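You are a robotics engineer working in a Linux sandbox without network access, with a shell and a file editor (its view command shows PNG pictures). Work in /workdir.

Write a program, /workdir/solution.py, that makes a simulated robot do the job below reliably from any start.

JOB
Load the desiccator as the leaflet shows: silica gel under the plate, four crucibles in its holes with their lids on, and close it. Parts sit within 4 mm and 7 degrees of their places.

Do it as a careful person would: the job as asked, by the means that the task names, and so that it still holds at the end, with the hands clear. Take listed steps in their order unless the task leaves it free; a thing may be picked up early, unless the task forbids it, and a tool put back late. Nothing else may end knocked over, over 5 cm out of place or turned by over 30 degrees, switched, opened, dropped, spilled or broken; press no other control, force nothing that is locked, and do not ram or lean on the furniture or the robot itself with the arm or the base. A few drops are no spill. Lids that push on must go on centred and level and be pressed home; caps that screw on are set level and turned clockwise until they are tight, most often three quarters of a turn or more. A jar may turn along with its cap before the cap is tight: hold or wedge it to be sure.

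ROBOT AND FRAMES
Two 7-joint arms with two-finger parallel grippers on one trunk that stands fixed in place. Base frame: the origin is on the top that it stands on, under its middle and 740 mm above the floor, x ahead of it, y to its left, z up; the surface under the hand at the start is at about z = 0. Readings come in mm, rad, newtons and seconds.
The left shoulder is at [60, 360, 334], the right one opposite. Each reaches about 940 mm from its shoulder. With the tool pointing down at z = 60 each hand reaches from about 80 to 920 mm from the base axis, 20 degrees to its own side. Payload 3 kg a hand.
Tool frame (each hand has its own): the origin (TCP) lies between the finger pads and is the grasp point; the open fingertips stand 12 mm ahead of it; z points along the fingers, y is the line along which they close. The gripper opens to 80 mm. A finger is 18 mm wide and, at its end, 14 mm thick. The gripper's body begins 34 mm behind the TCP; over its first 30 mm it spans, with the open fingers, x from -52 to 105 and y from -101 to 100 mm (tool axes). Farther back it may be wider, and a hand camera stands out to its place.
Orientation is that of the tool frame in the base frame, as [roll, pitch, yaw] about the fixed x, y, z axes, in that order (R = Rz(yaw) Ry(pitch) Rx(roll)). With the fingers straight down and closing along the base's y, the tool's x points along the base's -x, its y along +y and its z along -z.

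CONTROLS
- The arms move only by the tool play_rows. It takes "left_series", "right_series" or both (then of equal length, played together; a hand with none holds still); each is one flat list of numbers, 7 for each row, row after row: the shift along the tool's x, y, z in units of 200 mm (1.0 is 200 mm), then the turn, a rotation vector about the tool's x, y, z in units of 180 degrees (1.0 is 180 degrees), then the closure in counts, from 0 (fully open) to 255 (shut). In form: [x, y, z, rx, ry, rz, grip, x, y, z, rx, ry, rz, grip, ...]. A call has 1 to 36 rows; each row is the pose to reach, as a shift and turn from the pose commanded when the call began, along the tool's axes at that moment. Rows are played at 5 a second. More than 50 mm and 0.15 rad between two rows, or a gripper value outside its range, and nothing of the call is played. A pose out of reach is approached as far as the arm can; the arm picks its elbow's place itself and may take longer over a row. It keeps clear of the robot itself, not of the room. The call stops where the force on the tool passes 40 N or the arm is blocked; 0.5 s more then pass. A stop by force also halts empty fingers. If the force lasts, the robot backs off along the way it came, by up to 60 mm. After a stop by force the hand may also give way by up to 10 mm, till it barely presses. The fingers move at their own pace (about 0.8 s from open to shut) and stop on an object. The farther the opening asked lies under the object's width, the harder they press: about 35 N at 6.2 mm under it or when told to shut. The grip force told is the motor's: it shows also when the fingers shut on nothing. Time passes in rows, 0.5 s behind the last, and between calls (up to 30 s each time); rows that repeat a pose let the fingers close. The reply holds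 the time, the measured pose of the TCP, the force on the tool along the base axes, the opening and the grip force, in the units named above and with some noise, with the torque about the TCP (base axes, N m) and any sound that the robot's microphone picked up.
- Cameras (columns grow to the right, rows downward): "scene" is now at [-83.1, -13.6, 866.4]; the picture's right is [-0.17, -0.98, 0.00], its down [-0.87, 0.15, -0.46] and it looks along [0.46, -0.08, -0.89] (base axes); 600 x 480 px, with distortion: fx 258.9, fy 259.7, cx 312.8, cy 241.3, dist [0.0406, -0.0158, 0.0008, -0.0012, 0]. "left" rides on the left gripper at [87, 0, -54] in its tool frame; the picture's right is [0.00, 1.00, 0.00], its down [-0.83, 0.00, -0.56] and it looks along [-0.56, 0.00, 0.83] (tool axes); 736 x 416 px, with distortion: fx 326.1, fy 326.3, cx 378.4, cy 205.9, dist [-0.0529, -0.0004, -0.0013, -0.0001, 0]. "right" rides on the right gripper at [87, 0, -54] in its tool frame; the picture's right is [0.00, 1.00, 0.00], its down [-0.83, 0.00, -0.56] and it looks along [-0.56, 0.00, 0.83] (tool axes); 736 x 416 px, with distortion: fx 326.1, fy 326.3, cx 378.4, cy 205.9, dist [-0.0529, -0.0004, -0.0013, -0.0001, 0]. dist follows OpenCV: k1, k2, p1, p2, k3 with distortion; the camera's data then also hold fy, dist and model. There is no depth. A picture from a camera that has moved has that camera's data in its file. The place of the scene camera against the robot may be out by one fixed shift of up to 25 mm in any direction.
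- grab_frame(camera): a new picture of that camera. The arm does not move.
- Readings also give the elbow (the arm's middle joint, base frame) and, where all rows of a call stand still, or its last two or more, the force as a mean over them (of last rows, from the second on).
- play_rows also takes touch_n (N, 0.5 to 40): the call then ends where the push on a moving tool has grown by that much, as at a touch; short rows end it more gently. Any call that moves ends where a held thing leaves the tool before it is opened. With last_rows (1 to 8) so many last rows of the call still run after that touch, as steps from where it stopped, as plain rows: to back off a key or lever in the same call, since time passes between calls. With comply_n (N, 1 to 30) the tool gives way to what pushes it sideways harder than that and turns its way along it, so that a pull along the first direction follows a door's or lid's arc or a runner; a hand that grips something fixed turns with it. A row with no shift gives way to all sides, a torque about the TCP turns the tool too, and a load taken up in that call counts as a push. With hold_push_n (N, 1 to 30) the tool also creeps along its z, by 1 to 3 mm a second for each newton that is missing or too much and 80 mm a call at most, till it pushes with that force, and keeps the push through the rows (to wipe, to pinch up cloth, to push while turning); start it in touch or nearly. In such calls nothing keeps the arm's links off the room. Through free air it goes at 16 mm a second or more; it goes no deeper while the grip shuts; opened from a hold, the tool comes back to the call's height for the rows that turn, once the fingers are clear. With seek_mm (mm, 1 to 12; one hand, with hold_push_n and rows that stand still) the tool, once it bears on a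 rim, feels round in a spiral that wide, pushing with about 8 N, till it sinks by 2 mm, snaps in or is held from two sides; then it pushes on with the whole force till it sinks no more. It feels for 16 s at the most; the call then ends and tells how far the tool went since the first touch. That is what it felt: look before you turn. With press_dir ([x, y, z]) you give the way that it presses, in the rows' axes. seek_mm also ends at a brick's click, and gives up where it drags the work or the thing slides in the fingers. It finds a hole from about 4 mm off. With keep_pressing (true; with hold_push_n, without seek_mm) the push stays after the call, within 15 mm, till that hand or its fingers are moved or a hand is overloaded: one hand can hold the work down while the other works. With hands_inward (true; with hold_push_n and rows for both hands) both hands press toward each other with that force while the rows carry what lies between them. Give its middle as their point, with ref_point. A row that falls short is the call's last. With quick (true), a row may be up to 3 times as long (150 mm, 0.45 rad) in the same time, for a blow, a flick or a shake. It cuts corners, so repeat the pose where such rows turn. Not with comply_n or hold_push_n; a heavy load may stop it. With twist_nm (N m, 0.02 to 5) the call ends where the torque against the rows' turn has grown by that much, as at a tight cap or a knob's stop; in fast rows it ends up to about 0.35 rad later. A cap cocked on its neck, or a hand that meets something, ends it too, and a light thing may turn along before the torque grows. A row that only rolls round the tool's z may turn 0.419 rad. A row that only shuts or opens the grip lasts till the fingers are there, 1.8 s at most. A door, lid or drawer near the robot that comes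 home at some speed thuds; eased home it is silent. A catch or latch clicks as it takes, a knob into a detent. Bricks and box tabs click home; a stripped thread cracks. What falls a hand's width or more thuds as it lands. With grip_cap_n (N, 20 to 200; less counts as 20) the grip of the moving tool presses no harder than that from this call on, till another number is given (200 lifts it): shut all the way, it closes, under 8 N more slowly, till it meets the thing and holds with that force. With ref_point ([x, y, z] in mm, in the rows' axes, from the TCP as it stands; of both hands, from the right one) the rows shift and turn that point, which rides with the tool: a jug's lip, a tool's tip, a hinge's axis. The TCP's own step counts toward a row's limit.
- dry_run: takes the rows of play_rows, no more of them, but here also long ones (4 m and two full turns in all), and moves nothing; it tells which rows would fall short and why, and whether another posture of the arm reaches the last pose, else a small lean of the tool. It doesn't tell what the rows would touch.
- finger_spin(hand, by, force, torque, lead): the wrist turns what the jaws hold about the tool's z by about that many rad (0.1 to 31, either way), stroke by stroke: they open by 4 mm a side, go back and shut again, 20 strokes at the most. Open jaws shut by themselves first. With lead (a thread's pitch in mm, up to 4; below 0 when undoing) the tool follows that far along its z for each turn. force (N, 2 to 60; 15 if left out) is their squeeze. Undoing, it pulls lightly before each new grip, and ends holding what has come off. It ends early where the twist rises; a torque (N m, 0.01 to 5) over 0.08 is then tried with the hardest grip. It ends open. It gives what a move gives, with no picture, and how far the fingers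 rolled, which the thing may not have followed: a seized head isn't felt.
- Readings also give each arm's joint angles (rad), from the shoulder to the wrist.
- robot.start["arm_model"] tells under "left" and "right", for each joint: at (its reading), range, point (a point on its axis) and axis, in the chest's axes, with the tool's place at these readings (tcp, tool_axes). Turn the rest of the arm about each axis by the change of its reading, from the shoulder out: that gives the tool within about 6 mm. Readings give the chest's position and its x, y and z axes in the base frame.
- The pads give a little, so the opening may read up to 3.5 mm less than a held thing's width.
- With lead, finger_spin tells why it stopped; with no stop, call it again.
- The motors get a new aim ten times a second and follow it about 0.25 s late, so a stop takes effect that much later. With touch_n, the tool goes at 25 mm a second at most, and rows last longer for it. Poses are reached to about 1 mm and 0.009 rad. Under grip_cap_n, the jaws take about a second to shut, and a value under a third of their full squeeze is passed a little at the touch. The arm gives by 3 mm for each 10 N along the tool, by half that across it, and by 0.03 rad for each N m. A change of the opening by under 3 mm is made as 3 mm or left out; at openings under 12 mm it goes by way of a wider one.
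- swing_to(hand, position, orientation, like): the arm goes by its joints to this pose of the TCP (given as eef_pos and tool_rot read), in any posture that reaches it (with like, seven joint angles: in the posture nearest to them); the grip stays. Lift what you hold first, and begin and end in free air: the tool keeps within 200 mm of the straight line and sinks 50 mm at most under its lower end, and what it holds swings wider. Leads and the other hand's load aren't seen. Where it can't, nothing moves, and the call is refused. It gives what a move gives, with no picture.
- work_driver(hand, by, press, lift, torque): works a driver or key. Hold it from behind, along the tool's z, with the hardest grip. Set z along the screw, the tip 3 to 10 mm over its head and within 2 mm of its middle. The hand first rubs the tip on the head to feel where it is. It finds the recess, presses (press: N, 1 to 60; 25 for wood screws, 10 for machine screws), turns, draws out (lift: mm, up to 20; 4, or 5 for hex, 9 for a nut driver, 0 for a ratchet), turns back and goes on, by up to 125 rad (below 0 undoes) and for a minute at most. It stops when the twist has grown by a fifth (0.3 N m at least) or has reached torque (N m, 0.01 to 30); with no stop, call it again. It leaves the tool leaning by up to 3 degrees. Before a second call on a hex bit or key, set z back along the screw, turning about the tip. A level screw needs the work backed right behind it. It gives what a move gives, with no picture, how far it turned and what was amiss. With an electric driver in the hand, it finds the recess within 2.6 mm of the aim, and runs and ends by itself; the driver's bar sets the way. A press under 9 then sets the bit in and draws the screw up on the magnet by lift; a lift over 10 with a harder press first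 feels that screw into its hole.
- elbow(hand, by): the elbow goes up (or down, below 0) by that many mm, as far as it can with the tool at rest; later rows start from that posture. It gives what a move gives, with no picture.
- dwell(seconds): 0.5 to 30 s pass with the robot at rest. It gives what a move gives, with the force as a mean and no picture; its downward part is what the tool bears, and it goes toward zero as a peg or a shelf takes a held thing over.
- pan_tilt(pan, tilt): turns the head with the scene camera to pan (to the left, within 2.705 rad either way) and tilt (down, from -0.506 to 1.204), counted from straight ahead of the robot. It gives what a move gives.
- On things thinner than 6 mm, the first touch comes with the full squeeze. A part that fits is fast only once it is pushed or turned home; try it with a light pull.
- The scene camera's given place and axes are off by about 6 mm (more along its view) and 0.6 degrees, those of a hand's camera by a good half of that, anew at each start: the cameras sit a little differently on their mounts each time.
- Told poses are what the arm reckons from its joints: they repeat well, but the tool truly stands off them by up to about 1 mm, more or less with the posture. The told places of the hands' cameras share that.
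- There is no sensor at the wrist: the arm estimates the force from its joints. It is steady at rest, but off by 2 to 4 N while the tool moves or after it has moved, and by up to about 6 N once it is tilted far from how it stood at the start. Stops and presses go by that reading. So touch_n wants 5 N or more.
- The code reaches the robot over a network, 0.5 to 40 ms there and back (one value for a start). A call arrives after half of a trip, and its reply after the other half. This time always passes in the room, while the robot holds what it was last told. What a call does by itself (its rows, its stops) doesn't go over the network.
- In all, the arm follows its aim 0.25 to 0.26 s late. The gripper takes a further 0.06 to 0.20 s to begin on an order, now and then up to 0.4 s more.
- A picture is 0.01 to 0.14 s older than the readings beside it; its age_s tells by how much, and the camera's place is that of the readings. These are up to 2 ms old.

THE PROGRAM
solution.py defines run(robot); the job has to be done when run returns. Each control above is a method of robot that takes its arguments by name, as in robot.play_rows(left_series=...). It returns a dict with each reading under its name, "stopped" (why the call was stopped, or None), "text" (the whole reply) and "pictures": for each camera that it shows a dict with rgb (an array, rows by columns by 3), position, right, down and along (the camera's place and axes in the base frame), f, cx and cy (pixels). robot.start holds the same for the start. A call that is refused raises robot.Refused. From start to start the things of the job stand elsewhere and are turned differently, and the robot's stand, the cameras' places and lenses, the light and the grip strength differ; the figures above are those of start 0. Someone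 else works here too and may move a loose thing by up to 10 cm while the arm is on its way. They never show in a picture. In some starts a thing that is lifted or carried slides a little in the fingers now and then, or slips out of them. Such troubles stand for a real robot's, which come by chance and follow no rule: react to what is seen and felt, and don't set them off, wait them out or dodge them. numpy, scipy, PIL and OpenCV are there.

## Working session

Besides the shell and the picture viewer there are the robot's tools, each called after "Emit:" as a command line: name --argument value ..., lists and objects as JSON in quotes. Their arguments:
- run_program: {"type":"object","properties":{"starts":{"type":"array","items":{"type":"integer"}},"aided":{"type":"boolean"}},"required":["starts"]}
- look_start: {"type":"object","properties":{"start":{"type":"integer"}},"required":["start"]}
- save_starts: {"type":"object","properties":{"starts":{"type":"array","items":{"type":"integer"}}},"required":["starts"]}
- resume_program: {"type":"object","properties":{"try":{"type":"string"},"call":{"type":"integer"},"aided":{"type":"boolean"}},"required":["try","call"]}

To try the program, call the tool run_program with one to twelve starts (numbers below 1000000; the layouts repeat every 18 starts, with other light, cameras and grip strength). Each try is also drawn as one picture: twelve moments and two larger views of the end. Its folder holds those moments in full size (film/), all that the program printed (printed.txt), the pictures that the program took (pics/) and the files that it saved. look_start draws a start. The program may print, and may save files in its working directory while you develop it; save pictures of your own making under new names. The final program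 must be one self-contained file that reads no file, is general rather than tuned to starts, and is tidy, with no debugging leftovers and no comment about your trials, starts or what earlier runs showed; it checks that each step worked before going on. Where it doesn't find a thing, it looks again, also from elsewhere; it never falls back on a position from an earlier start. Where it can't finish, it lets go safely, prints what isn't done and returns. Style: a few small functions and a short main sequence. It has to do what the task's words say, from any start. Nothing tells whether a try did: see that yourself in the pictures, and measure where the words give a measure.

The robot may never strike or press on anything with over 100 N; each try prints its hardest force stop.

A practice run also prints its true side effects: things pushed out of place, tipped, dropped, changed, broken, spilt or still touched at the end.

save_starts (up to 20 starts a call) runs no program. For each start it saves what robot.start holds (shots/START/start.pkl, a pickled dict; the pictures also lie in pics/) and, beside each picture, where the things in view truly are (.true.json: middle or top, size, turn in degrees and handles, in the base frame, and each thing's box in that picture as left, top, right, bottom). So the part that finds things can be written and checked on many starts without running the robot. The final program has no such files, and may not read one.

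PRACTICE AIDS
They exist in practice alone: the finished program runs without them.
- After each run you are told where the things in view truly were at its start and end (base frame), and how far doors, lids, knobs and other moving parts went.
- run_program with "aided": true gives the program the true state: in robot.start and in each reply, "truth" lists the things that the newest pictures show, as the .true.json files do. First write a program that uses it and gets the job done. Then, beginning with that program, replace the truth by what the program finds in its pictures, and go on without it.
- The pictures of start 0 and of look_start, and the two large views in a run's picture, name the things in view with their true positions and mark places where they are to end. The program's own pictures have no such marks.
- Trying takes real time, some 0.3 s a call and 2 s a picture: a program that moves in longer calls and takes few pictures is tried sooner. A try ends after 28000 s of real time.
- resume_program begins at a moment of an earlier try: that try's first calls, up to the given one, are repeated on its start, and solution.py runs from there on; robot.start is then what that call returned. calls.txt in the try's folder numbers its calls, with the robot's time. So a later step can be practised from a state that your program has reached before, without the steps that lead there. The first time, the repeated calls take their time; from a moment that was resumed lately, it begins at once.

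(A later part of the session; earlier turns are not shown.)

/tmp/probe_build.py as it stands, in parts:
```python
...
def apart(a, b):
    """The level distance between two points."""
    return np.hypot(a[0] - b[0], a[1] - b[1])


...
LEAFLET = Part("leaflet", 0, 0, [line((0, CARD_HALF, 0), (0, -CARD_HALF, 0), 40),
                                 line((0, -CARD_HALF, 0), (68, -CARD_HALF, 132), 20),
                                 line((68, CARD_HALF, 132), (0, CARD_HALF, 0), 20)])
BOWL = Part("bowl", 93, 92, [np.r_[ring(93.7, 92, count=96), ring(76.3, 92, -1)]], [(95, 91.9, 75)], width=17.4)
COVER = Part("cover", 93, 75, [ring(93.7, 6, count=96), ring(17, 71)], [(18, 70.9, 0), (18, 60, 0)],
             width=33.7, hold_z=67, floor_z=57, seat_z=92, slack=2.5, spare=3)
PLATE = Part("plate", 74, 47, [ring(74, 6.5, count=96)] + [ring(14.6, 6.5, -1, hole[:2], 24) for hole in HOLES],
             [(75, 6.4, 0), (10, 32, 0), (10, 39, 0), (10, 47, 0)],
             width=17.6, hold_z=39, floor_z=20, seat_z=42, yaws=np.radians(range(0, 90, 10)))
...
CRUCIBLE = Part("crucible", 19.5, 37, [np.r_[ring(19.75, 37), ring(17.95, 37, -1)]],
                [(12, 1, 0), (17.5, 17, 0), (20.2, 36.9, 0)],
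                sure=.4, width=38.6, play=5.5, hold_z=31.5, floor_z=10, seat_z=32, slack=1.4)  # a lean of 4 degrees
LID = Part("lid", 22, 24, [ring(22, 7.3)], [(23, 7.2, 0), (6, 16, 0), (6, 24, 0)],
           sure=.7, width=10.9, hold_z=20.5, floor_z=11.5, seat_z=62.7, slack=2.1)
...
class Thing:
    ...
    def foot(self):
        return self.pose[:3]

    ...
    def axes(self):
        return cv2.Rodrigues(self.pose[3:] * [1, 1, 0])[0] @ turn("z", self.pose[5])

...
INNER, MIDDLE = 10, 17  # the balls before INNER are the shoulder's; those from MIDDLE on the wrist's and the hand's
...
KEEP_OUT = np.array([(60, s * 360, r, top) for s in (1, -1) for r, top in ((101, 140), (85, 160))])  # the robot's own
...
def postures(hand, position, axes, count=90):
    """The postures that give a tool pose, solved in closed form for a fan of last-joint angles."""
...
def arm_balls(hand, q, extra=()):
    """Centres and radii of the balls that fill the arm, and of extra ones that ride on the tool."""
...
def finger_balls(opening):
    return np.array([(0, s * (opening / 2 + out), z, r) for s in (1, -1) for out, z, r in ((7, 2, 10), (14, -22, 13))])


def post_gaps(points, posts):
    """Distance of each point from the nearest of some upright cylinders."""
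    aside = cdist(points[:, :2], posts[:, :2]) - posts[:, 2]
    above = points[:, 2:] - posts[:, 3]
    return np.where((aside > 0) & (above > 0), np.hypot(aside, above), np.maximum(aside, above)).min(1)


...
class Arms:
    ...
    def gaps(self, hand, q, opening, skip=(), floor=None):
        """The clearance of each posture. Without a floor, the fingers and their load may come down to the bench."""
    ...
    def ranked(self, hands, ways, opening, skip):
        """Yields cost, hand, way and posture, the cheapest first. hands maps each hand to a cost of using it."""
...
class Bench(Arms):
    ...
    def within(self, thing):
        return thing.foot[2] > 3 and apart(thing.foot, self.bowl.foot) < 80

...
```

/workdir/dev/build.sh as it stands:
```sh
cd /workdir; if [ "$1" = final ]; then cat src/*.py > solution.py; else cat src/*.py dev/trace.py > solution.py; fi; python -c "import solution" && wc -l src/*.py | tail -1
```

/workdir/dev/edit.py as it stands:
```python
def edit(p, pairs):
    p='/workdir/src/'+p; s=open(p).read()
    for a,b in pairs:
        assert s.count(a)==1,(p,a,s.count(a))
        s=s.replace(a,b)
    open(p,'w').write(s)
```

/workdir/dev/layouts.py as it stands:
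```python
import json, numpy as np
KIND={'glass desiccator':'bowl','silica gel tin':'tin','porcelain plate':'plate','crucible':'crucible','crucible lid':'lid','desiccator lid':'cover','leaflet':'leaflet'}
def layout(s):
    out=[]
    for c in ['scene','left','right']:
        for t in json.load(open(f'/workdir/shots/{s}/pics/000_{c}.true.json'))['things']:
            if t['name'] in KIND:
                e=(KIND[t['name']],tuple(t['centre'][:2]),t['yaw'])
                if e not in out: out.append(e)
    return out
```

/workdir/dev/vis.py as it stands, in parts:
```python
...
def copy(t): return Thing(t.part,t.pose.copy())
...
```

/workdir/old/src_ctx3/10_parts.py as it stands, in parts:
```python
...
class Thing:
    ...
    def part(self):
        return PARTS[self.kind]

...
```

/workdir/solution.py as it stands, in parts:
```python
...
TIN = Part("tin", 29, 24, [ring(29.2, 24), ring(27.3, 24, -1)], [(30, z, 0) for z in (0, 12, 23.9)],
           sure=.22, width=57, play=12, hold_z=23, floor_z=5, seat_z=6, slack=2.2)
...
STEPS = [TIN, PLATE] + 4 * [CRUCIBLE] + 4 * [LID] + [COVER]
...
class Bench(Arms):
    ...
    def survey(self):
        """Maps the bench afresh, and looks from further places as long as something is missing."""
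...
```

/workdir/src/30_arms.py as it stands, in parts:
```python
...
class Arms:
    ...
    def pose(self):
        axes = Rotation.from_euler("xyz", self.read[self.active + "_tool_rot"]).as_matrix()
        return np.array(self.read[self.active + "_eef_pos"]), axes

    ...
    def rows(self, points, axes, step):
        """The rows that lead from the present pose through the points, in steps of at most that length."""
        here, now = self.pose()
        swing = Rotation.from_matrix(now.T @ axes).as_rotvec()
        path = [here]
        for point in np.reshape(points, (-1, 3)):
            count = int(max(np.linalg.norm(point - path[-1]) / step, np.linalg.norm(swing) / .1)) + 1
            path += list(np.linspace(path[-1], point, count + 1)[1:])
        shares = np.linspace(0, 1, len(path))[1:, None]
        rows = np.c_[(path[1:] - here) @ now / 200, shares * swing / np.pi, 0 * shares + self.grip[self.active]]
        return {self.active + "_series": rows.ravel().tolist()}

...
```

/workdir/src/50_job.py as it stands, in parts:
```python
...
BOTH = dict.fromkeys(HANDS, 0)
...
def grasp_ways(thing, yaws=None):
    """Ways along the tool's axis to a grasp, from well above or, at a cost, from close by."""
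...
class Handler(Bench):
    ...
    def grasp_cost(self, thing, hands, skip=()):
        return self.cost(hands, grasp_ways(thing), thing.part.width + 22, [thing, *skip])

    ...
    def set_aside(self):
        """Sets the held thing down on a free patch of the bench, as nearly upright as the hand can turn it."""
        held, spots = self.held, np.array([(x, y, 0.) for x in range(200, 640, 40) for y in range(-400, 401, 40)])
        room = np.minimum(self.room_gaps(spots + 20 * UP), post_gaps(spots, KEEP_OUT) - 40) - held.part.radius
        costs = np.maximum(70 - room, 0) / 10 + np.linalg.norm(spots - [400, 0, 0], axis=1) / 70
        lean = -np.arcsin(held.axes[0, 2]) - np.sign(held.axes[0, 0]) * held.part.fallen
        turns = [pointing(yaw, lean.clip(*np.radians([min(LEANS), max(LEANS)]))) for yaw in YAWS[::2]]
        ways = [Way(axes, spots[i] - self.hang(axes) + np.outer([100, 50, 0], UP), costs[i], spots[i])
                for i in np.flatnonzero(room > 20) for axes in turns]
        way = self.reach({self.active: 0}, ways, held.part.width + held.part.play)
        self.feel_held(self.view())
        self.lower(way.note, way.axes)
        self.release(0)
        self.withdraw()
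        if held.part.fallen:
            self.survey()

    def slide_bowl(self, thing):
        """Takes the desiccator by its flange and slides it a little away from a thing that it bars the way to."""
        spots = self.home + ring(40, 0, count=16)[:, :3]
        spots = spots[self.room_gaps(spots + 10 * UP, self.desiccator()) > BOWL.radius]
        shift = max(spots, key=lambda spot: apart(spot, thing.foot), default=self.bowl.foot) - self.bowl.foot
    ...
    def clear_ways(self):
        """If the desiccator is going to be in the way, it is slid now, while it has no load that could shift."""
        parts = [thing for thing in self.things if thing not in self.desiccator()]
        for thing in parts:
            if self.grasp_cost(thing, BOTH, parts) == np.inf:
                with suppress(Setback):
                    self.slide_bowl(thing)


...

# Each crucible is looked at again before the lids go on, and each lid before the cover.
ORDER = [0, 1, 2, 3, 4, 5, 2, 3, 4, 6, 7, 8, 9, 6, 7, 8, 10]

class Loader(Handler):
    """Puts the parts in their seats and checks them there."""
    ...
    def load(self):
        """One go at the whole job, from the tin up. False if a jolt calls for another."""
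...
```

View /tmp/b.png

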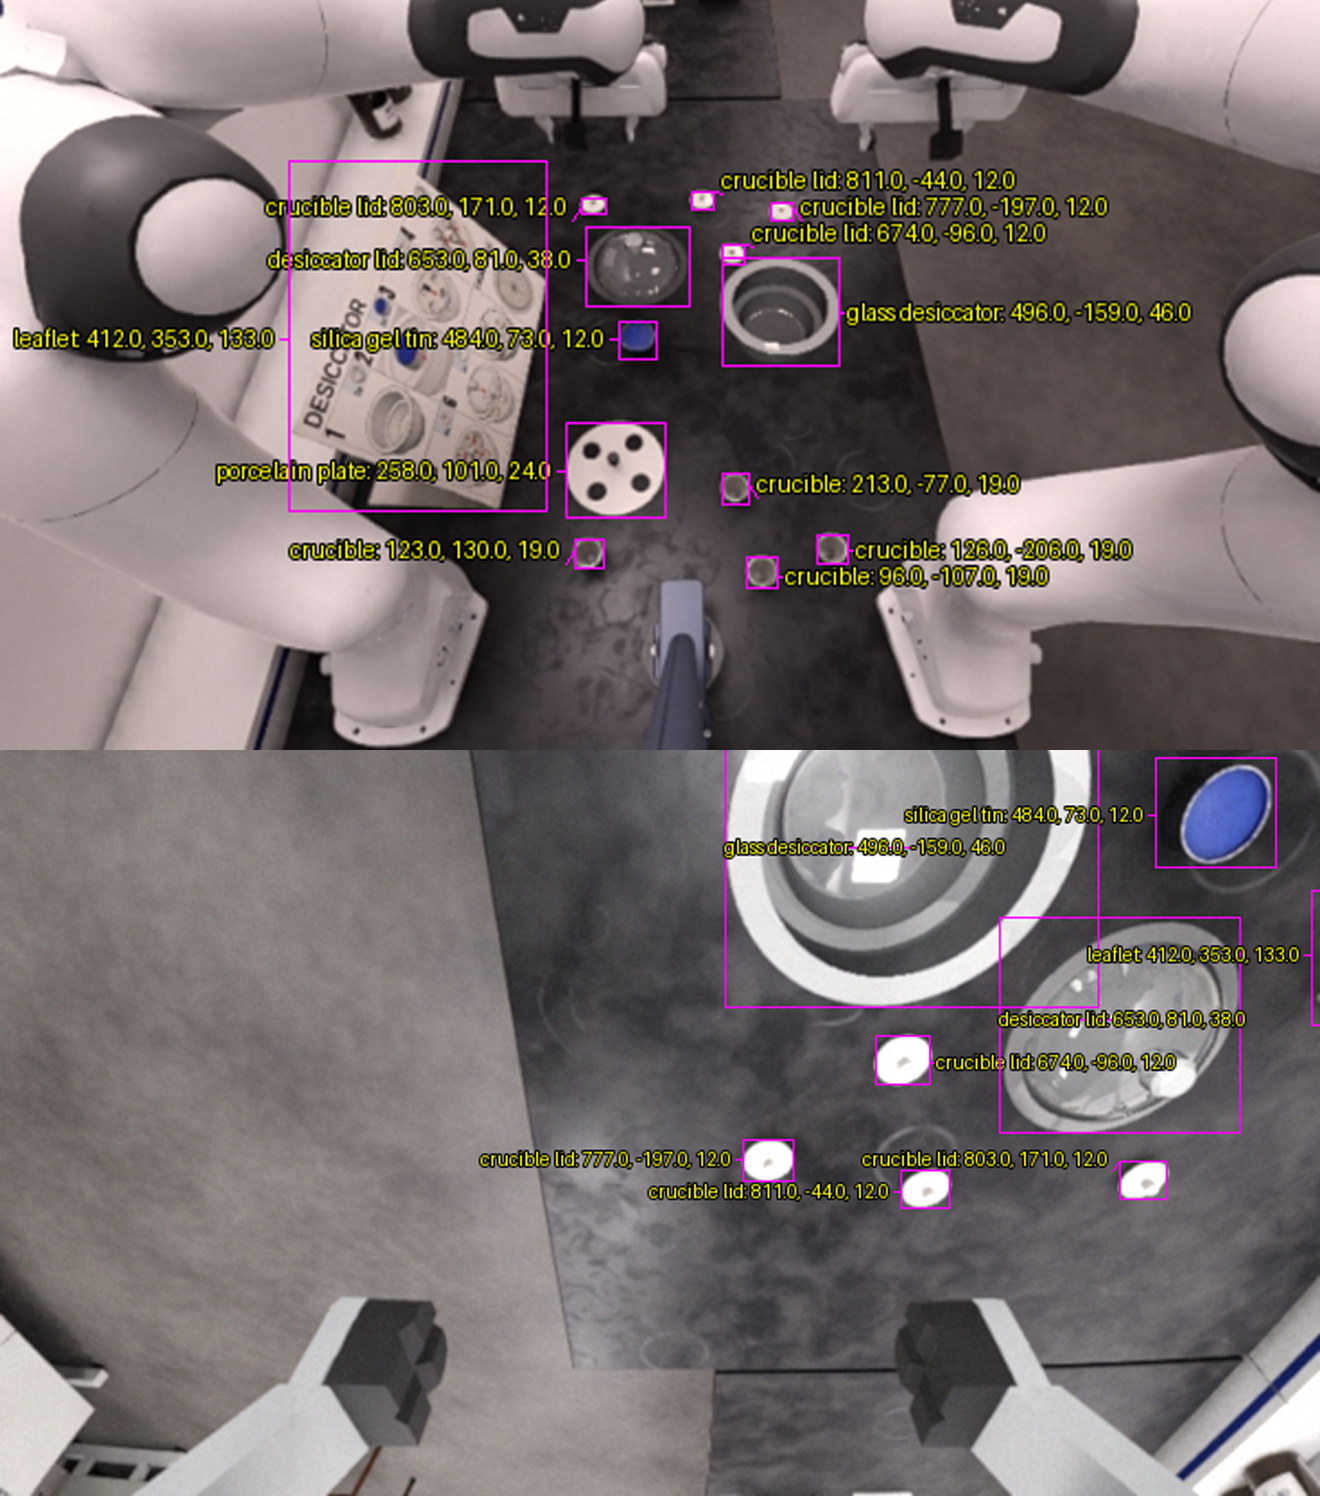

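```bash
cd /workdir && cp -r src old/src_ctx9b && python - <<'E'
import sys; sys.path.insert(0,'dev')
from edit import edit
edit('30_arms.py',[('''in steps of at most that length."""
        here, now = self.pose()
        swing = Rotation.from_matrix(now.T @ axes).as_rotvec()
        path = [here]
        for point in np.reshape(points, (-1, 3)):
''','''in steps of about that length."""
        here, now = self.pose()
        swing = Rotation.from_matrix(now.T @ axes).as_rotvec()
        path, points = [here], np.vstack([here, points])
        step = max(step, np.linalg.norm(np.diff(points, axis=0), axis=1).sum() / 30)  # a call takes 36 rows at most
        for point in points[1:]:
''')])
edit('50_job.py',[('''it is slid now, while it has no load that could shift."""''','''it is slid now, while the tin can still be put right."""'''),
('''# Each crucible is looked at again before the lids go on, and each lid before the cover.
ORDER = [0, 1,''','''# The tin is looked at again before the plate goes in, each crucible before the lids, and each lid before the cover.
ORDER = [0, 0, 1,'''),
('''        self.survey()
        self.clear_ways()
        with suppress(Jolt):
            for step in ORDER:
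                self.persist''','''        self.survey()
        with suppress(Jolt):
            for step in ORDER:
                if STEPS[step] is TIN:
                    self.clear_ways()
                self.persist''')])
E
bash dev/build.sh final; awk 'length>120' solution.py | wc -l; diff old/final_candidate9.py solution.py; md5sum solution.py; bash dev/build.sh
```

```text
 1227 total
0
525c525
<         """The rows that lead from the present pose through the points, in steps of at most that length."""
---
>         """The rows that lead from the present pose through the points, in steps of about that length."""
528,529c528,530
<         path = [here]
<         for point in np.reshape(points, (-1, 3)):
---
>         path, points = [here], np.vstack([here, points])
>         step = max(step, np.linalg.norm(np.diff(points, axis=0), axis=1).sum() / 30)  # a call takes 36 rows at most
>         for point in points[1:]:
983c984
<         """If the desiccator is going to be in the way, it is slid now, while it has no load that could shift."""
---
>         """If the desiccator is going to be in the way, it is slid now, while the tin can still be put right."""
993,994c994,995
< # Each crucible is looked at again before the lids go on, and each lid before the cover.
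< ORDER = [0, 1, 2, 3, 4, 5, 2, 3, 4, 6, 7, 8, 9, 6, 7, 8, 10]
---
> # The tin is looked at again before the plate goes in, each crucible before the lids, and each lid before the cover.
> ORDER = [0, 0, 1, 2, 3, 4, 5, 2, 3, 4, 6, 7, 8, 9, 6, 7, 8, 10]
1187d1187
<         self.clear_ways()
1189a1190,1191
>                 if STEPS[step] is TIN:
>                     self.clear_ways()
2fe3e8d3081766aa3855d05f00699162  solution.py
 1227 total
```

Emit:
run_program --starts '[7028,6026,3015]' --aided true

```text
start 7028: the program ran to its end; ended at 843 s after 606 calls; force stops 0; side effects: none; picture: runs/063_start7028/film.png
truly, at the start (base frame, mm): glass desiccator middle [251.0, -141.0, 46.0], turned -88.0 degrees; silica gel tin middle [182.0, 46.0, 12.0], turned -49.0 degrees; porcelain plate middle [449.0, 113.0, 24.0], turned 178.0 degrees; crucible middle [398.0, -16.0, 19.0], turned 137.0 degrees; crucible lid middle [521.0, -129.0, 12.0], turned -2.0 degrees; crucible middle [611.0, 198.0, 19.0], turned -92.0 degrees; crucible lid middle [423.0, -145.0, 12.0], turned 131.0 degrees; crucible middle [223.0, 174.0, 19.0], turned 64.0 degrees; crucible lid middle [269.0, -374.0, 12.0], turned -91.0 degrees; crucible middle [313.0, 256.0, 19.0], turned 126.0 degrees; crucible lid middle [175.0, -294.0, 12.0], turned 39.0 degrees; desiccator lid middle [441.0, -363.0, 38.0], turned 93.0 degrees; leaflet middle [684.0, -88.0, 133.0], turned -93.0 degrees
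truly, at the end (base frame, mm): glass desiccator middle [269.0, -110.0, 46.0], turned -87.0 degrees; porcelain plate middle [268.0, -112.0, 66.0], turned 92.0 degrees; crucible lid middle [303.0, -143.0, 75.0], turned 103.0 degrees; crucible lid middle [234.0, -80.0, 75.0], turned -46.0 degrees; crucible middle [300.0, -77.0, 50.0], turned -5.0 degrees; crucible lid middle [300.0, -77.0, 75.0], turned 165.0 degrees; crucible lid middle [237.0, -146.0, 75.0], turned -137.0 degrees; desiccator lid middle [268.0, -109.0, 130.0], turned 77.0 degrees
The desiccator is loaded and closed.

start 6026: the program ran to its end; ended at 607 s after 447 calls; force stops 0; side effects: none; picture: runs/063_start6026/film.png
truly, at the start (base frame, mm): glass desiccator middle [370.0, -154.0, 46.0], turned 5.0 degrees; silica gel tin middle [141.0, 63.0, 12.0], turned -46.0 degrees; porcelain plate middle [468.0, 117.0, 24.0], turned 127.0 degrees; crucible middle [505.0, 322.0, 19.0], turned -126.0 degrees; crucible middle [203.0, -39.0, 19.0], turned 69.0 degrees; crucible lid middle [190.0, -136.0, 12.0], turned 99.0 degrees; crucible middle [230.0, 142.0, 19.0], turned -153.0 degrees; crucible lid middle [158.0, -230.0, 12.0], turned -64.0 degrees; crucible middle [262.0, 39.0, 19.0], turned -34.0 degrees; crucible lid middle [257.0, -511.0, 12.0], turned -90.0 degrees; desiccator lid middle [410.0, -406.0, 38.0], turned 93.0 degrees; leaflet middle [697.0, -116.0, 133.0], turned -91.0 degrees
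truly, at the end (base frame, mm): glass desiccator middle [408.0, -136.0, 46.0], turned 0.0 degrees; porcelain plate middle [410.0, -137.0, 66.0], turned 0.0 degrees; crucible lid middle [377.0, -170.0, 75.0], turned 108.0 degrees; crucible lid middle [444.0, -169.0, 75.0], turned 85.0 degrees; crucible lid middle [443.0, -103.0, 75.0], turned -52.0 degrees; crucible middle [443.0, -103.0, 50.0], turned 23.0 degrees; crucible lid middle [377.0, -104.0, 75.0], turned 150.0 degrees; desiccator lid middle [409.0, -136.0, 130.0], turned -147.0 degrees
The desiccator is loaded and closed.

start 3015: the program ran to its end; ended at 612 s after 445 calls; force stops 0; side effects: none; picture: runs/063_start3015/film.png
truly, at the start (base frame, mm): glass desiccator middle [410.0, -65.0, 46.0], turned -178.0 degrees; silica gel tin middle [92.0, -98.0, 12.0], turned -2.0 degrees; porcelain plate middle [435.0, 136.0, 24.0], turned 85.0 degrees; crucible middle [115.0, 27.0, 19.0], turned -165.0 degrees; crucible lid middle [206.0, -116.0, 12.0], turned -39.0 degrees; crucible middle [448.0, 280.0, 19.0], turned 83.0 degrees; crucible lid middle [258.0, -416.0, 12.0], turned -120.0 degrees; crucible middle [330.0, 289.0, 19.0], turned -154.0 degrees; crucible lid middle [393.0, -505.0, 12.0], turned 92.0 degrees; crucible middle [119.0, 118.0, 19.0], turned -112.0 degrees; crucible lid middle [82.0, -182.0, 12.0], turned -170.0 degrees; desiccator lid middle [409.0, -353.0, 38.0], turned 82.0 degrees; leaflet middle [674.0, -26.0, 133.0], turned -89.0 degrees
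truly, at the end (base frame, mm): glass desiccator middle [409.0, -65.0, 46.0], turned -178.0 degrees; porcelain plate middle [408.0, -67.0, 66.0], turned 2.0 degrees; crucible middle [376.0, -101.0, 51.0], turned 18.0 degrees; crucible lid middle [443.0, -99.0, 75.0], turned -54.0 degrees; crucible middle [443.0, -99.0, 50.0], turned 55.0 degrees; crucible lid middle [376.0, -102.0, 75.0], turned -62.0 degrees; crucible lid middle [374.0, -35.0, 75.0], turned -33.0 degrees; crucible middle [374.0, -35.0, 51.0], turned 87.0 degrees; crucible lid middle [440.0, -33.0, 75.0], turned 116.0 degrees; desiccator lid middle [409.0, -64.0, 130.0], turned -173.0 degrees
The desiccator is loaded and closed.
```

```bash
cd /workdir; cp old/final_23of24.py solution.py; for s in 7028 6026 3015; do echo == $s; cut -c1-190 runs/063_start$s/out.txt | grep -vE "^   (lower|sits) (crucible|lid|[2-9])"; done
```

```text
== 7028
mounts [-3.6 -2.6  4.4 -0.2  0.   0.1] [-1.5 -0.8 -4.6 -0.2  0.1  0. ]
survey t66 12 pic 11 call 51  []
!! slid lid [ 174.7 -294.     0. ] [ 268.9 -108.5    0. ] (array([-0.1,  0.5,  0. ]), 0)
pick tin [182.1  44.6   0. ] l lean -0 w56.9 t110
   lower tin dz 27.9  held [ 0.2  0.9 26.8] [ 0.5 -0. ] (array([-1.3, -0.2,  0.6]), 0)
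   sits 0 tin [1.6 0.4 0. ] tilt 0 true [1. 1.] 0 pic 17
   sits 0 tin [1.6 0.4 0. ] tilt 0 true [1. 1.] 0 pic 18
pick plate [448.1 112.9   0. ] l lean -1 w17.2 t144
   lower plate dz 0.3  held [-0.6  0.  42.6] [0.5 0.3] (array([ 0.3, -0.3,  0. ]), 1)
   sits 1 plate [ 0.5 -0.8  0. ] tilt 0 true [0. 0.] 0 pic 22
pick crucible [611.  197.4   0. ] l lean -0 w37.8 t175
!! close_in crucible [222.3 174.4   0. ] None pic 28
!! close_in crucible [209.9 264.2   0. ] None pic 29
pick crucible [209.8 263.8   0. ] r lean -0 w38.6 t230
pick crucible [311.4 256.8   0. ] r lean 0 w38.2 t262
pick crucible [398.8 -17.    0. ] l lean 0 w38.6 t294
pick lid [ 522.4 -128.3    0. ] l lean -0 w10.9 t326
pick lid [ 270.3 -374.1    0. ] l lean -0 w10.9 t364
pick lid [ 422.7 -145.1    0. ] l lean 0 w10.9 t398
!! Setback no arm gets there fetch/pick:lid/reach [ 224.3 -322.4   58.8] t431 pic 56 call 290
survey t461 12 pic 62 call 317  []
!! Setback no arm gets there fetch/pick:lid/reach [ 224.5 -323.1   59. ] t481 pic 63 call 326
survey t511 12 pic 69 call 353  []
!! Setback no arm gets there fetch/pick:lid/reach [ 224.2 -322.8   58.8] t530 pic 70 call 362
survey t560 12 pic 76 call 389  []
!! Setback no arm gets there fetch/pick:lid/reach [ 223.6 -323.2   59.2] t578 pic 77 call 398
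survey t607 12 pic 83 call 425  []
!! Setback no arm gets there fetch/pick:lid/reach [ 224.5 -323.    59. ] t627 pic 84 call 434
survey t656 12 pic 90 call 461  []
!! Refused it found no way there; nothing moved fetch/pick:lid/reach/call [ 584.2 -351.3  512.9] t669 pic 91 call 467
!! Refused it found no way there; nothing moved fetch/pick:lid/reach/call [ 366.2 -298.4  184.4] t671 pic 91 call 469
!! Refused it found no way there; nothing moved fetch/pick:lid/reach/call [ 269.  -307.   164.8] t672 pic 91 call 471
!! Refused it found no way there; nothing moved fetch/pick:lid/reach/call [ 238.7 -306.2  167.7] t673 pic 91 call 473
!! Setback no arm gets there fetch/pick:lid/reach [ 238.7 -306.2  167.7] t673 pic 91 call 473
survey t701 12 pic 97 call 500  []
!! Setback no arm gets there fetch/pick:lid/reach [ 224.9 -322.8   59.3] t720 pic 98 call 509
survey t750 12 pic 104 call 536  []
pick lid [ 174.1 -295.7    0. ] l lean 27 w10.5 t770
pick lid [440.   -1.6   0. ] l lean -0 w10.5 t791
pick cover [ 440.4 -363.5    0. ] r lean -0 w33.5 t828
   lower cover dz 0.4  held [ 0.4  0.6 70.7] [-0.1 -0.1] (array([ 0.5, -0.1,  0.3]), 0)
   sits 10 cover [-0.7  1.3  0. ] tilt 0 true [-1.  1.] 0 pic 119
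END placed 11 t843 real 824 cpu 95 {'play_rows': 246, 'swing_to': 393, 'dry_run': 10, 'pic': 79} pics 120
== 6026
mounts [-1.6  2.   5.1 -0.   0.1  0.3] [ 0.7 -3.4 -4.9 -0.2 -0.  -0.1]
survey t62 12 pic 11 call 50  []
pick tin [140.9  63.1   0. ] r lean 0 w56.9 t90
!! Refused it found no way there; nothing moved put_in/reach/call [141.5  62.6 146.7] t90 pic 13 call 62
!! Setback no arm gets there put_in/reach [ 369.5 -153.9  235.1] t95 pic 14 call 67
   lower tin dz 0.1  held [ 0.4 -0.2 24.9] [ 0.4 -0.2] (array([-0.6,  0.3,  0.3]), 0)
survey t135 12 pic 21 call 103  []
pick tin [399.4 -39.9   0. ] l lean -0 w56.6 t160
   lower tin dz 27.1  held [ 0.2  0.5 27.2] [0.4 0.1] (array([-1.4,  0.6,  0. ]), 0)
   sits 0 tin [0.9 0.4 0. ] tilt 0 true [1. 0.] 0 pic 26
!! slid lid [ 157.7 -229.6    0. ] [ 408.2 -136.4    0. ] (array([ 0.2, -0.4,  0. ]), 0)
!! no sits 0 tin [-0.6 -2.5  0. ] tilt 0 true [ 0. -2.] 0 pic 30
pick crucible [230.3 142.    0. ] r lean -0 w38.2 t225
!! centred [0.5 0.1 6. ]
   sits 0 tin [0.5 0.  0. ] tilt 0 true [1. 0.] 0 pic 36
pick plate [467.3 116.9   0. ] r lean -0 w17.6 t265
   lower plate dz 0.2  held [ 1.6  0.8 42.3] [ 0.1 -0. ] (array([ 0.6, -0.1, -0.3]), 0)
   sits 1 plate [ 0.4 -0.3  0. ] tilt 0 true [1. 0.] 0 pic 40
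pick crucible [279.7 160.    0. ] r lean -0 w37.8 t292
pick crucible [261.7  38.7   0. ] r lean -0 w38.2 t318
pick crucible [504.8 320.3   0. ] l lean -0 w37.8 t353
pick crucible [203.8 -39.8   0. ] l lean 0 w38.2 t382
pick lid [ 189.9 -136.     0. ] l lean -0 w10.5 t420
pick lid [ 157.9 -230.7    0. ] l lean -0 w10.5 t445
pick lid [ 255.4 -510.2    0. ] r lean -30 w10.5 t474
pick lid [360.1  39.5   0. ] l lean -0 w10.5 t502
pick lid [ 188.6 -437.5    0. ] r lean -45 w10.5 t530
!! miss lower lid dz 2.4 touch held [-20.2  -0.   20.6] [40.3 -0.3] (array([ 0.8,  0.1, -0.6]), 1)
pick lid [360.2  39.6   0. ] l lean -0 w10.9 t559
pick cover [ 409.1 -404.8    0. ] r lean -0 w33.5 t590
   lower cover dz -0.3  held [-0.  -0.3 69.3] [-0.2  0.1] (array([-0.6,  0.8,  0.8]), 0)
   sits 10 cover [-0.   0.4  0. ] tilt 0 true [1. 0.] 0 pic 88
END placed 11 t606 real 616 cpu 48 {'play_rows': 283, 'swing_to': 216, 'dry_run': 6, 'pic': 56} pics 89
== 3015
mounts [-1.8 -0.9 -1.  -0.3 -0.2  0. ] [ 0.9  0.   1.9  0.1  0.  -0.2]
survey t61 12 pic 11 call 50  []
pick tin [ 92.9 -97.5   0. ] l lean -0 w56.5 t90
   lower tin dz 28.9  held [ 0.8 -0.3 27. ] [ 0.6 -0.2] (array([ 0.2,  0.9, -0.2]), 0)
   sits 0 tin [-0.4  0.5  0. ] tilt 0 true [-1.  1.] 0 pic 15
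   sits 0 tin [-0.4  0.5  0. ] tilt 0 true [-1.  1.] 0 pic 16
pick plate [434.9 136.2   0. ] l lean -0 w17.4 t117
   lower plate dz 0.5  held [-0.7  0.3 41.7] [ 0.2 -0.4] (array([ 0.1, -0.7, -0.4]), 0)
   sits 1 plate [ 0.  -0.6  0. ] tilt 0 true [0. 0.] 0 pic 20
pick crucible [448.8 280.7   0. ] l lean 0 w38.2 t157
pick crucible [329.8 287.4   0. ] r lean -0 w38.5 t195
pick crucible [119.7 116.3   0. ] r lean 1 w38.2 t228
!! miss lower crucible dz 2.4  held [-0.  -0.3 33.9] [-0.2  0.4] (array([ 2.4,  1.1, -1. ]), 1)
!! no sits 4 crucible [-1.1  2.7 -0.1] tilt 8 true [-0.6 -0.1] 8 pic 34
pick crucible [373.  -33.9  33.4] r lean 7 w38.1 t280
pick crucible [398.4 120.3   0. ] r lean 0 w38.4 t303
pick crucible [114.8  25.9   0. ] r lean -45 w38.5 t330
pick crucible [399.  119.7   0. ] r lean -0 w37.6 t355
pick lid [ 206.3 -115.8    0. ] l lean -0 w10.7 t388
pick lid [  82.5 -181.7    0. ] l lean 0 w10.7 t418
pick lid [ 394.  -506.2    0. ] r lean -30 w10.7 t451
pick lid [400.5 121.8   0. ] l lean 0 w10.7 t479
pick lid [ 258.7 -417.     0. ] r lean -45 w10.5 t508
!! Setback a part slipped out of the fingers fetch/set_aside/lower/call [396.8 122.4  56.1] t514 pic 69 call 363
survey t542 12 pic 75 call 389  []
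pick lid [412.3 105.9   0. ] r lean 0 w10.7 t565
pick cover [ 409.6 -353.4    0. ] r lean 0 w33.8 t596
   lower cover dz -0.3  held [ 1.   1.1 69.9] [-0.4  0. ] (array([-0.1,  0.2, -0.2]), 1)
   sits 10 cover [-0.9  0.9  0. ] tilt 0 true [0. 1.] 0 pic 87
END placed 11 t612 real 619 cpu 45 {'play_rows': 287, 'swing_to': 217, 'dry_run': 5, 'pic': 58} pics 88
```

```bash
cd /workdir && sed -n '276,294p' runs/063_start7028/calls.txt | cut -c1-300; echo; sed -n '56,72p' runs/063_start6026/calls.txt | cut -c1-300; cat dev/test_plan3.py | head -60; cat dev/vis.py | head -40
```

```text
276 404.8 s dry_run
277 404.8 s grab_frame
278 406.7 s play_rows
279 409.9 s play_rows
280 411.2 s play_rows
281 412.3 s play_rows
282 414.0 s play_rows
283 415.2 s play_rows
284 415.2 s grab_frame
285 422.6 s swing_to
286 425.3 s swing_to
287 427.2 s swing_to
288 429.0 s swing_to
289 430.8 s swing_to
290 430.8 s dry_run
291 432.8 s play_rows
292 434.6 s play_rows
293 436.7 s swing_to
294 438.8 s swing_to

56 83.2 s grab_frame
57 84.6 s play_rows
58 84.6 s grab_frame
59 86.4 s play_rows
60 87.7 s play_rows
61 89.5 s play_rows
62 91.0 s swing_to
63 92.4 s swing_to
64 95.1 s swing_to
65 95.1 s dry_run
66 95.1 s grab_frame
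67 97.2 s swing_to
68 97.2 s dry_run
69 97.2 s grab_frame
70 98.7 s play_rows
71 100.4 s play_rows
72 102.0 s play_rows
import sys,pickle,time,types,itertools; sys.path[:0]=['/workdir','/workdir/dev']
import glob
src=''.join(open(f).read() for f in sorted(glob.glob('/workdir/src/[0-3]*.py')))
exec(src)
from layouts import layout
np.set_printoptions(precision=2,suppress=True,linewidth=170)
rest=np.array([.8,0,-.85,1.62,0,1.3,0])
for s,pt in [(8,(175,-294))]:
    st=pickle.load(open(f'/workdir/shots/{s}/start.pkl','rb'))
    A=Arms(types.SimpleNamespace(start=st))
    for k,p,y in layout(s):
        if k=='leaflet':
            a=np.radians(y+90); A.leaflet=np.r_[np.array(p)-96.5*np.array([np.cos(a),np.sin(a)]),a]
        elif k in('bowl','cover'): A.things.append(Thing(k,np.array([*p,0.])))
    A.rest=dict.fromkeys(HANDS,rest)
    for h in HANDS: A.read[h+'_joint angles']=rest
    foot=np.array([*pt,0.]); res=[]
    balls=np.vstack([LINK_BALLS[-1]*[1,-1,1,1],finger_balls(28)])
    for roll,lean,dx,dz in itertools.product((0,-12,12,-24,24),range(-60,36,5),(-4,0,4),(3,7)):
        for yaw in np.arange(-180,180,5):
            axes=pointing(np.radians(yaw),np.radians(lean))@Rotation.from_euler('x',roll,degrees=True).as_matrix()
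            P=foot+21*UP+axes@[dx,0,-dz]
            c=P+balls[:,:3]@axes.T
            room=(A.room_gaps(c)-balls[:,3]).min(); ko=(post_gaps(c,KEEP_OUT)-balls[:,3]).min(); low=(c[:-4,2]-balls[:-4,3]).min()
            if room<2 or ko<0 or low<0: continue
            for h in HANDS[:1]:
                q=postures(h,P,axes)
                if len(q):
                    g=A.gaps(h,q,28); i=g.argmax()
                    res.append((g[i],h,roll,lean,yaw,dx,dz,room,ko,low,joint_room(q[i]),frames(h,q[i])[3][0][2]))
    print(s,pt)
    for roll0 in (0,12,24):
        for r in sorted([r for r in res if abs(r[2])==roll0],reverse=True)[:7]: print('   gap %.0f %s roll %d lean %d yaw %.0f dx %d dz %d room %.0f ko %.0f low %.0f jr %.2f elbow %.0f'%r)
import sys,glob; sys.path.insert(0,'/workdir/dev')
import data
from data import runs,log,sheet,KIND
exec(''.join(open(f).read() for f in sorted(glob.glob('/workdir/src/[012]*.py'))))

PARTS={p.kind:p for p in (LEAFLET,BOWL,COVER,PLATE,TIN,CRUCIBLE,LID)}; PARTS.update({'%s/%.0f'%(p.kind,np.degrees(p.fallen)):p for p in sum(FALLEN,[])})
def upright(k,foot,yaw=0.): return standing(PARTS[k],foot,yaw)
np.set_printoptions(precision=2,suppress=True,linewidth=170)
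def balls_of(read,hand):
    out=[MAST,[(x,y,z,r) for x,y,r,top in FEET for z in np.arange(top-r*.5,0,-50)]]
    for h in HANDS:
        c,r=arm_balls(h,np.array(read[h+'_joint angles']),[finger_balls(read[h+'_grip_width'])])
        b=np.c_[c,r]
        if h==hand:
            p=np.array(read[h+'_eef_pos']); ax=Rotation.from_euler('xyz',read[h+'_tool_rot']).as_matrix()
            f=finger_balls(read[h+'_grip_width']); b=np.vstack([b[:MIDDLE],np.c_[p+f[:,:3]@ax.T,f[:,3]+2]])
        out.append(b)
    return np.vstack(out)
def view(l,mounts=None):
    v=View(data.pic(l),(mounts or l['mounts'])[l['hand']],balls_of(l['read'],l['hand'])); v.l=l; return v
def toolpose(l):
    h=l['hand']; return np.array(l['read'][h+'_eef_pos']),Rotation.from_euler('xyz',l['read'][h+'_tool_rot']).as_matrix()
def mapped(l): return [Thing(PARTS[k],p.copy()) for k,p in l['things']]
def truth(l):
    out=[]
    for t in l['truth']:
        k=KIND.get(t['name'])
        if k=='leaflet':
            a=np.radians(t['yaw']+90); th=upright(k,np.r_[np.array(t['centre'][:2])-96.5*np.array([np.cos(a),np.sin(a)]),0],a)
        elif k:
            f=np.array(t['centre'],float)-PARTS[k].height/2*UP
            if f[2]<2: f[2]=0
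            th=upright(k,f,np.radians(t['yaw']+45))
        else: continue
        th.t=t; out.append(th)
    return out
def copy(t): return Thing(t.part,t.pose.copy())
def draw(v,things,scene,scale=2,crop=None,reach=1):
    im=cv2.resize(np.ascontiguousarray(v.picture['rgb']),None,fx=scale,fy=scale,interpolation=cv2.INTER_CUBIC)
    for t in things:
```

```bash
cd /workdir && cat > dev/barred.py <<'E'
import sys,pickle,types,glob,time
exec(''.join(open(f).read() for f in sorted(glob.glob('/workdir/src/*.py'))))
np.set_printoptions(precision=2,suppress=True,linewidth=170)
PARTS={p.kind:p for p in (LEAFLET,BOWL,COVER,PLATE,TIN,CRUCIBLE,LID)}
def state(run,i):
    l=pickle.load(open(f'/workdir/runs/{run}/log.pkl','rb'))[i]
    A=Loader(types.SimpleNamespace(start=l['read']))
    A.things=[Thing(PARTS[k],p.copy()) for k,p in l['things']]; A.leaflet=Thing(LEAFLET,l['leaflet']); A.active=l['hand']
    A.bowl=next(t for t in A.things if t.part is BOWL); return A
def tell(A,thing,n=12):
    for _,(cost,hand,way,q) in zip(range(n),A.ranked(BOTH,grasp_ways(thing),thing.part.width+22,[thing])):
        ch=[q]
        for p in way.points[1:]:
            Q=postures(hand,p,way.axes); ch.append(Q[np.linalg.norm(Q-ch[-1],axis=1).argmin()])
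        ch=np.array(ch); c,r=arm_balls(hand,ch,[finger_balls(thing.part.width+22)])
        ko=(post_gaps(c.reshape(-1,3),KEEP_OUT).reshape(3,-1)-r)[:,INNER:].min(1)
        print('  cost %.1f'%cost,hand,'yaw %.0f lean %.0f'%(np.degrees(np.arctan2(-way.axes[1,0],-way.axes[0,0])),np.degrees(np.arcsin(way.axes[2,0]))),way.points[0].round(),'gaps',A.gaps(hand,ch,thing.part.width+22,[thing]),'keepout',ko,'q',q)
if __name__=='__main__':
  for i in (56,63,70,91,104,105):
    A=state('063_start7028',i); lid=min(A.things,key=lambda t:apart(t.foot,(175,-294)))
    print(i,A.active,'bowl',A.bowl.foot,'lid',lid.foot); tell(A,lid)
E
python dev/barred.py
```

```text
56 left bowl [ 268.74 -110.13    0.  ] lid [ 174.68 -294.      0.  ]
  cost 20.4 right yaw -30 lean 56 [ 224. -323.   59.] gaps [18.48 18.99  8.34] keepout [41.11 22.03  0.78] q [ 1.42  1.04 -1.21  2.72  1.09  1.76 -0.56]
63 left bowl [ 268.07 -109.62    0.  ] lid [ 174.94 -294.01    0.  ]
  cost 16.7 left yaw -150 lean -27 [ 223. -266.  133.] gaps [39.33  6.19 16.6 ] keepout [77.89 36.83  8.47] q [ 0.58  0.68  0.71  1.91  0.08  0.63 -1.52]
  cost 18.7 left yaw -150 lean -27 [ 200. -280.   80.] gaps [ 6.19 10.79 16.6 ] keepout [36.83 22.04  8.47] q [ 0.7   0.78  0.63  1.87  0.08  0.53 -1.52]
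  cost 20.0 right yaw -30 lean 56 [ 224. -323.   59.] gaps [18.37 18.8   9.12] keepout [41.38 22.28  1.04] q [ 1.42  1.04 -1.21  2.72  1.09  1.76 -0.56]
70 left bowl [ 268.07 -109.17    0.  ] lid [ 174.72 -294.14    0.  ]
  cost 16.4 left yaw -150 lean -27 [ 223. -266.  133.] gaps [39.48  6.7  17.17] keepout [77.64 36.58  8.22] q [ 0.58  0.68  0.71  1.91  0.08  0.63 -1.52]
  cost 18.4 left yaw -150 lean -27 [ 199. -280.   80.] gaps [ 6.7  11.33 17.17] keepout [36.58 21.79  8.22] q [ 0.7   0.78  0.63  1.87  0.08  0.53 -1.52]
  cost 20.3 right yaw -30 lean 56 [ 224. -323.   59.] gaps [18.46 18.92  8.57] keepout [41.14 22.04  0.86] q [ 1.42  1.04 -1.21  2.72  1.09  1.76 -0.56]
  cost 21.1 right yaw -15 lean 56 [ 230. -309.   59.] gaps [13.17 11.16  6.37] keepout [53.85 31.71 10.63] q [ 1.63  1.25 -1.23  2.65  1.09  1.89 -0.69]
91 left bowl [ 268.62 -109.33    0.  ] lid [ 174.64 -293.85    0.  ]
  cost 16.7 left yaw -150 lean -27 [ 223. -266.  133.] gaps [39.24  6.12 16.81] keepout [77.75 36.68  8.32] q [ 0.58  0.68  0.71  1.91  0.08  0.63 -1.52]
  cost 18.7 left yaw -150 lean -27 [ 199. -280.   80.] gaps [ 6.12 10.81 16.81] keepout [36.68 21.88  8.32] q [ 0.7   0.78  0.63  1.88  0.08  0.53 -1.52]
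  cost 20.5 right yaw -30 lean 56 [ 224. -322.   59.] gaps [18.53 19.07  8.11] keepout [41.09 22.02  0.7 ] q [ 1.43  1.04 -1.21  2.72  1.09  1.76 -0.56]
  cost 21.3 right yaw -15 lean 56 [ 230. -309.   59.] gaps [13.24 10.7   6.04] keepout [53.82 31.7  10.65] q [ 1.63  1.25 -1.23  2.65  1.09  1.89 -0.69]
104 left bowl [ 268.97 -110.06    0.  ] lid [ 174.82 -293.95    0.  ]
  cost 20.2 right yaw -30 lean 56 [ 224. -323.   59.] gaps [18.48 18.99  8.73] keepout [41.27 22.18  0.91] q [ 1.42  1.04 -1.21  2.72  1.09  1.76 -0.56]
105 left bowl [ 268.84 -109.06    0.  ] lid [ 174.62 -295.18    0.  ]
  cost 15.9 left yaw -150 lean -27 [ 223. -267.  133.] gaps [39.72  7.64 18.41] keepout [76.93 35.93  7.54] q [ 0.59  0.68  0.71  1.91  0.08  0.63 -1.52]
  cost 16.3 left yaw -165 lean -27 [ 229. -281.  133.] gaps [64.78 19.65  6.76] keepout [71.67 32.95  4.74] q [ 0.63  0.76  0.68  1.73  0.02  0.84 -1.72]
  cost 17.9 left yaw -150 lean -27 [ 199. -281.   80.] gaps [ 7.64 12.38 18.41] keepout [35.93 21.11  7.54] q [ 0.65  0.81  0.68  1.87 -0.02  0.53 -1.46]
  cost 18.3 left yaw -165 lean -27 [ 202. -288.   80.] gaps [19.65  9.54  6.76] keepout [32.95 18.16  4.74] q [ 0.72  0.84  0.62  1.73  0.02  0.74 -1.72]
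  cost 20.0 right yaw -30 lean 56 [ 224. -324.   59.] gaps [18.59 19.1   9.09] keepout [40.93 21.71  1.03] q [ 1.42  1.04 -1.21  2.72  1.08  1.75 -0.56]
  cost 20.4 right yaw -15 lean 56 [ 230. -310.   59.] gaps [13.19 11.45  7.66] keepout [53.57 31.36 10.19] q [ 1.62  1.24 -1.22  2.65  1.09  1.88 -0.69]
```

```bash
cd /workdir && cat dev/layouts.py | head -30; cat > dev/barred2.py <<'E'
import sys; sys.path.insert(0,'/workdir/dev')
from barred import *
from multiprocessing import Pool
def one(a):
    r,deg=a
    A=state('063_start7028',56); lid=min(A.things,key=lambda t:apart(t.foot,(175,-294))); lid.foot[:2]=175,-294
    A.things=[t for t in A.things if t is A.bowl or not A.within(t)]
    A.bowl.foot[:2]=np.array([251,-141])+r*np.array([np.cos(np.radians(deg)),np.sin(np.radians(deg))])
    L=[(c,h) for _,(c,h,w,q) in zip(range(12),A.ranked(BOTH,grasp_ways(lid),33,[lid]))]
    return r,deg,' '.join('%s%.0f'%(h[0],c) for c,h in L)
with Pool(8) as p:
    for x in p.map(one,[(r,d) for r in (36,40,44,47) for d in (22,45,56,67,78,90)]): print(*x)
E
nproc; python dev/barred2.py
```

```text
import json, numpy as np
KIND={'glass desiccator':'bowl','silica gel tin':'tin','porcelain plate':'plate','crucible':'crucible','crucible lid':'lid','desiccator lid':'cover','leaflet':'leaflet'}
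def layout(s):
    out=[]
    for c in ['scene','left','right']:
        for t in json.load(open(f'/workdir/shots/{s}/pics/000_{c}.true.json'))['things']:
            if t['name'] in KIND:
                e=(KIND[t['name']],tuple(t['centre'][:2]),t['yaw'])
                if e not in out: out.append(e)
    return out
2
36 22 r20
36 45 r20
36 56 r20
36 67 l16 l18 r20 r21
36 78 l14 l16 r20 r20
36 90 l15 l17 r20 r20
40 22 r20
40 45 l15 l17 r20
40 56 l15 l17 l17 l19 r20 r20
40 67 l14 l16 l16 l18 r19 r20
40 78 l12 l14 l17 l19 r19 r20
40 90 l14 l16 r19 r20
44 22 l15 l17 r20
44 45 l13 l15 l16 l18 r20 r20
44 56 l13 l15 l15 l16 l17 l18 r19 r20
44 67 l13 l14 l15 l15 l16 l17 r19 r20
44 78 l11 l13 l15 l16 l17 l18 r19 r20
44 90 l12 l14 l17 l17 l19 l19 r19 r20
47 22 l14 l16 r20
47 45 l12 l14 l15 l17 r19 r20
47 56 l12 l14 l14 l14 l16 l16 r19 r20
47 67 l12 l13 l14 l14 l15 l16 r19 r20
47 78 l10 l13 l13 l14 l15 l16 r19 r20
47 90 l11 l14 l15 l15 l17 l17 r19 r20
```

```bash
cd /workdir && cat > dev/barred3.py <<'E'
import sys; sys.path.insert(0,'/workdir/dev')
from barred import *
from multiprocessing import Pool
import re
def find_runs():
    best={}
    for d in sorted(glob.glob('/workdir/runs/0[34]*_start*')):
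        s=int(d.split('start')[1])%18
        try: L=pickle.load(open(d+'/log.pkl','rb'))
        except Exception: continue
        if len(L)>13 and len(L[12]['things'])==12 and L[12]['leaflet'] is not None and all('/' not in k and p[2]<1 for k,p in L[12]['things']): best[s]=d.split('/')[-1]
    return best
def one(a):
    s,run=a; A=state(run,12); parts=[t for t in A.things if t is not A.bowl]; out=[]
    for t in parts:
        c=A.grasp_cost(t,BOTH,parts)
        if c>8: out.append('%s(%d,%d) %.1f/%.1f'%(t.kind,*t.foot[:2],c,A.grasp_cost(t,BOTH,A.things)))
    return s,run,out
with Pool(2) as p:
    for x in p.map(one,sorted(find_runs().items())): print(*x)
E
timeout 560 python dev/barred3.py
```

```text
0 044_start306 ['lid(99,-243) 13.4/12.4']
1 044_start307 []
2 049_start1010 []
3 044_start309 ['crucible(77,59) 9.2/9.2', 'lid(176,-443) 10.0/10.0', 'lid(216,-334) 8.6/6.7']
4 049_start1012 ['lid(140,-452) 13.1/13.1']
5 046_start329 []
6 046_start312 ['crucible(214,-80) 8.6/0.2', 'lid(205,-428) 8.9/8.9']
7 046_start313 []
8 046_start332 ['lid(175,-294) inf/8.8']
9 046_start315 ['crucible(115,26) 8.1/8.1']
10 046_start316 []
11 046_start317 []
12 049_start2010 ['lid(88,-475) 13.2/13.2']
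13 044_start301 ['lid(161,-273) 9.4/9.4']
14 049_start1022 ['lid(190,-437) 8.7/8.7']
15 046_start339 ['tin(105,-47) 10.3/8.2', 'lid(167,-427) 13.0/13.0']
16 045_start322 ['lid(186,-146) 8.8/0.4']
17 044_start305 []
```

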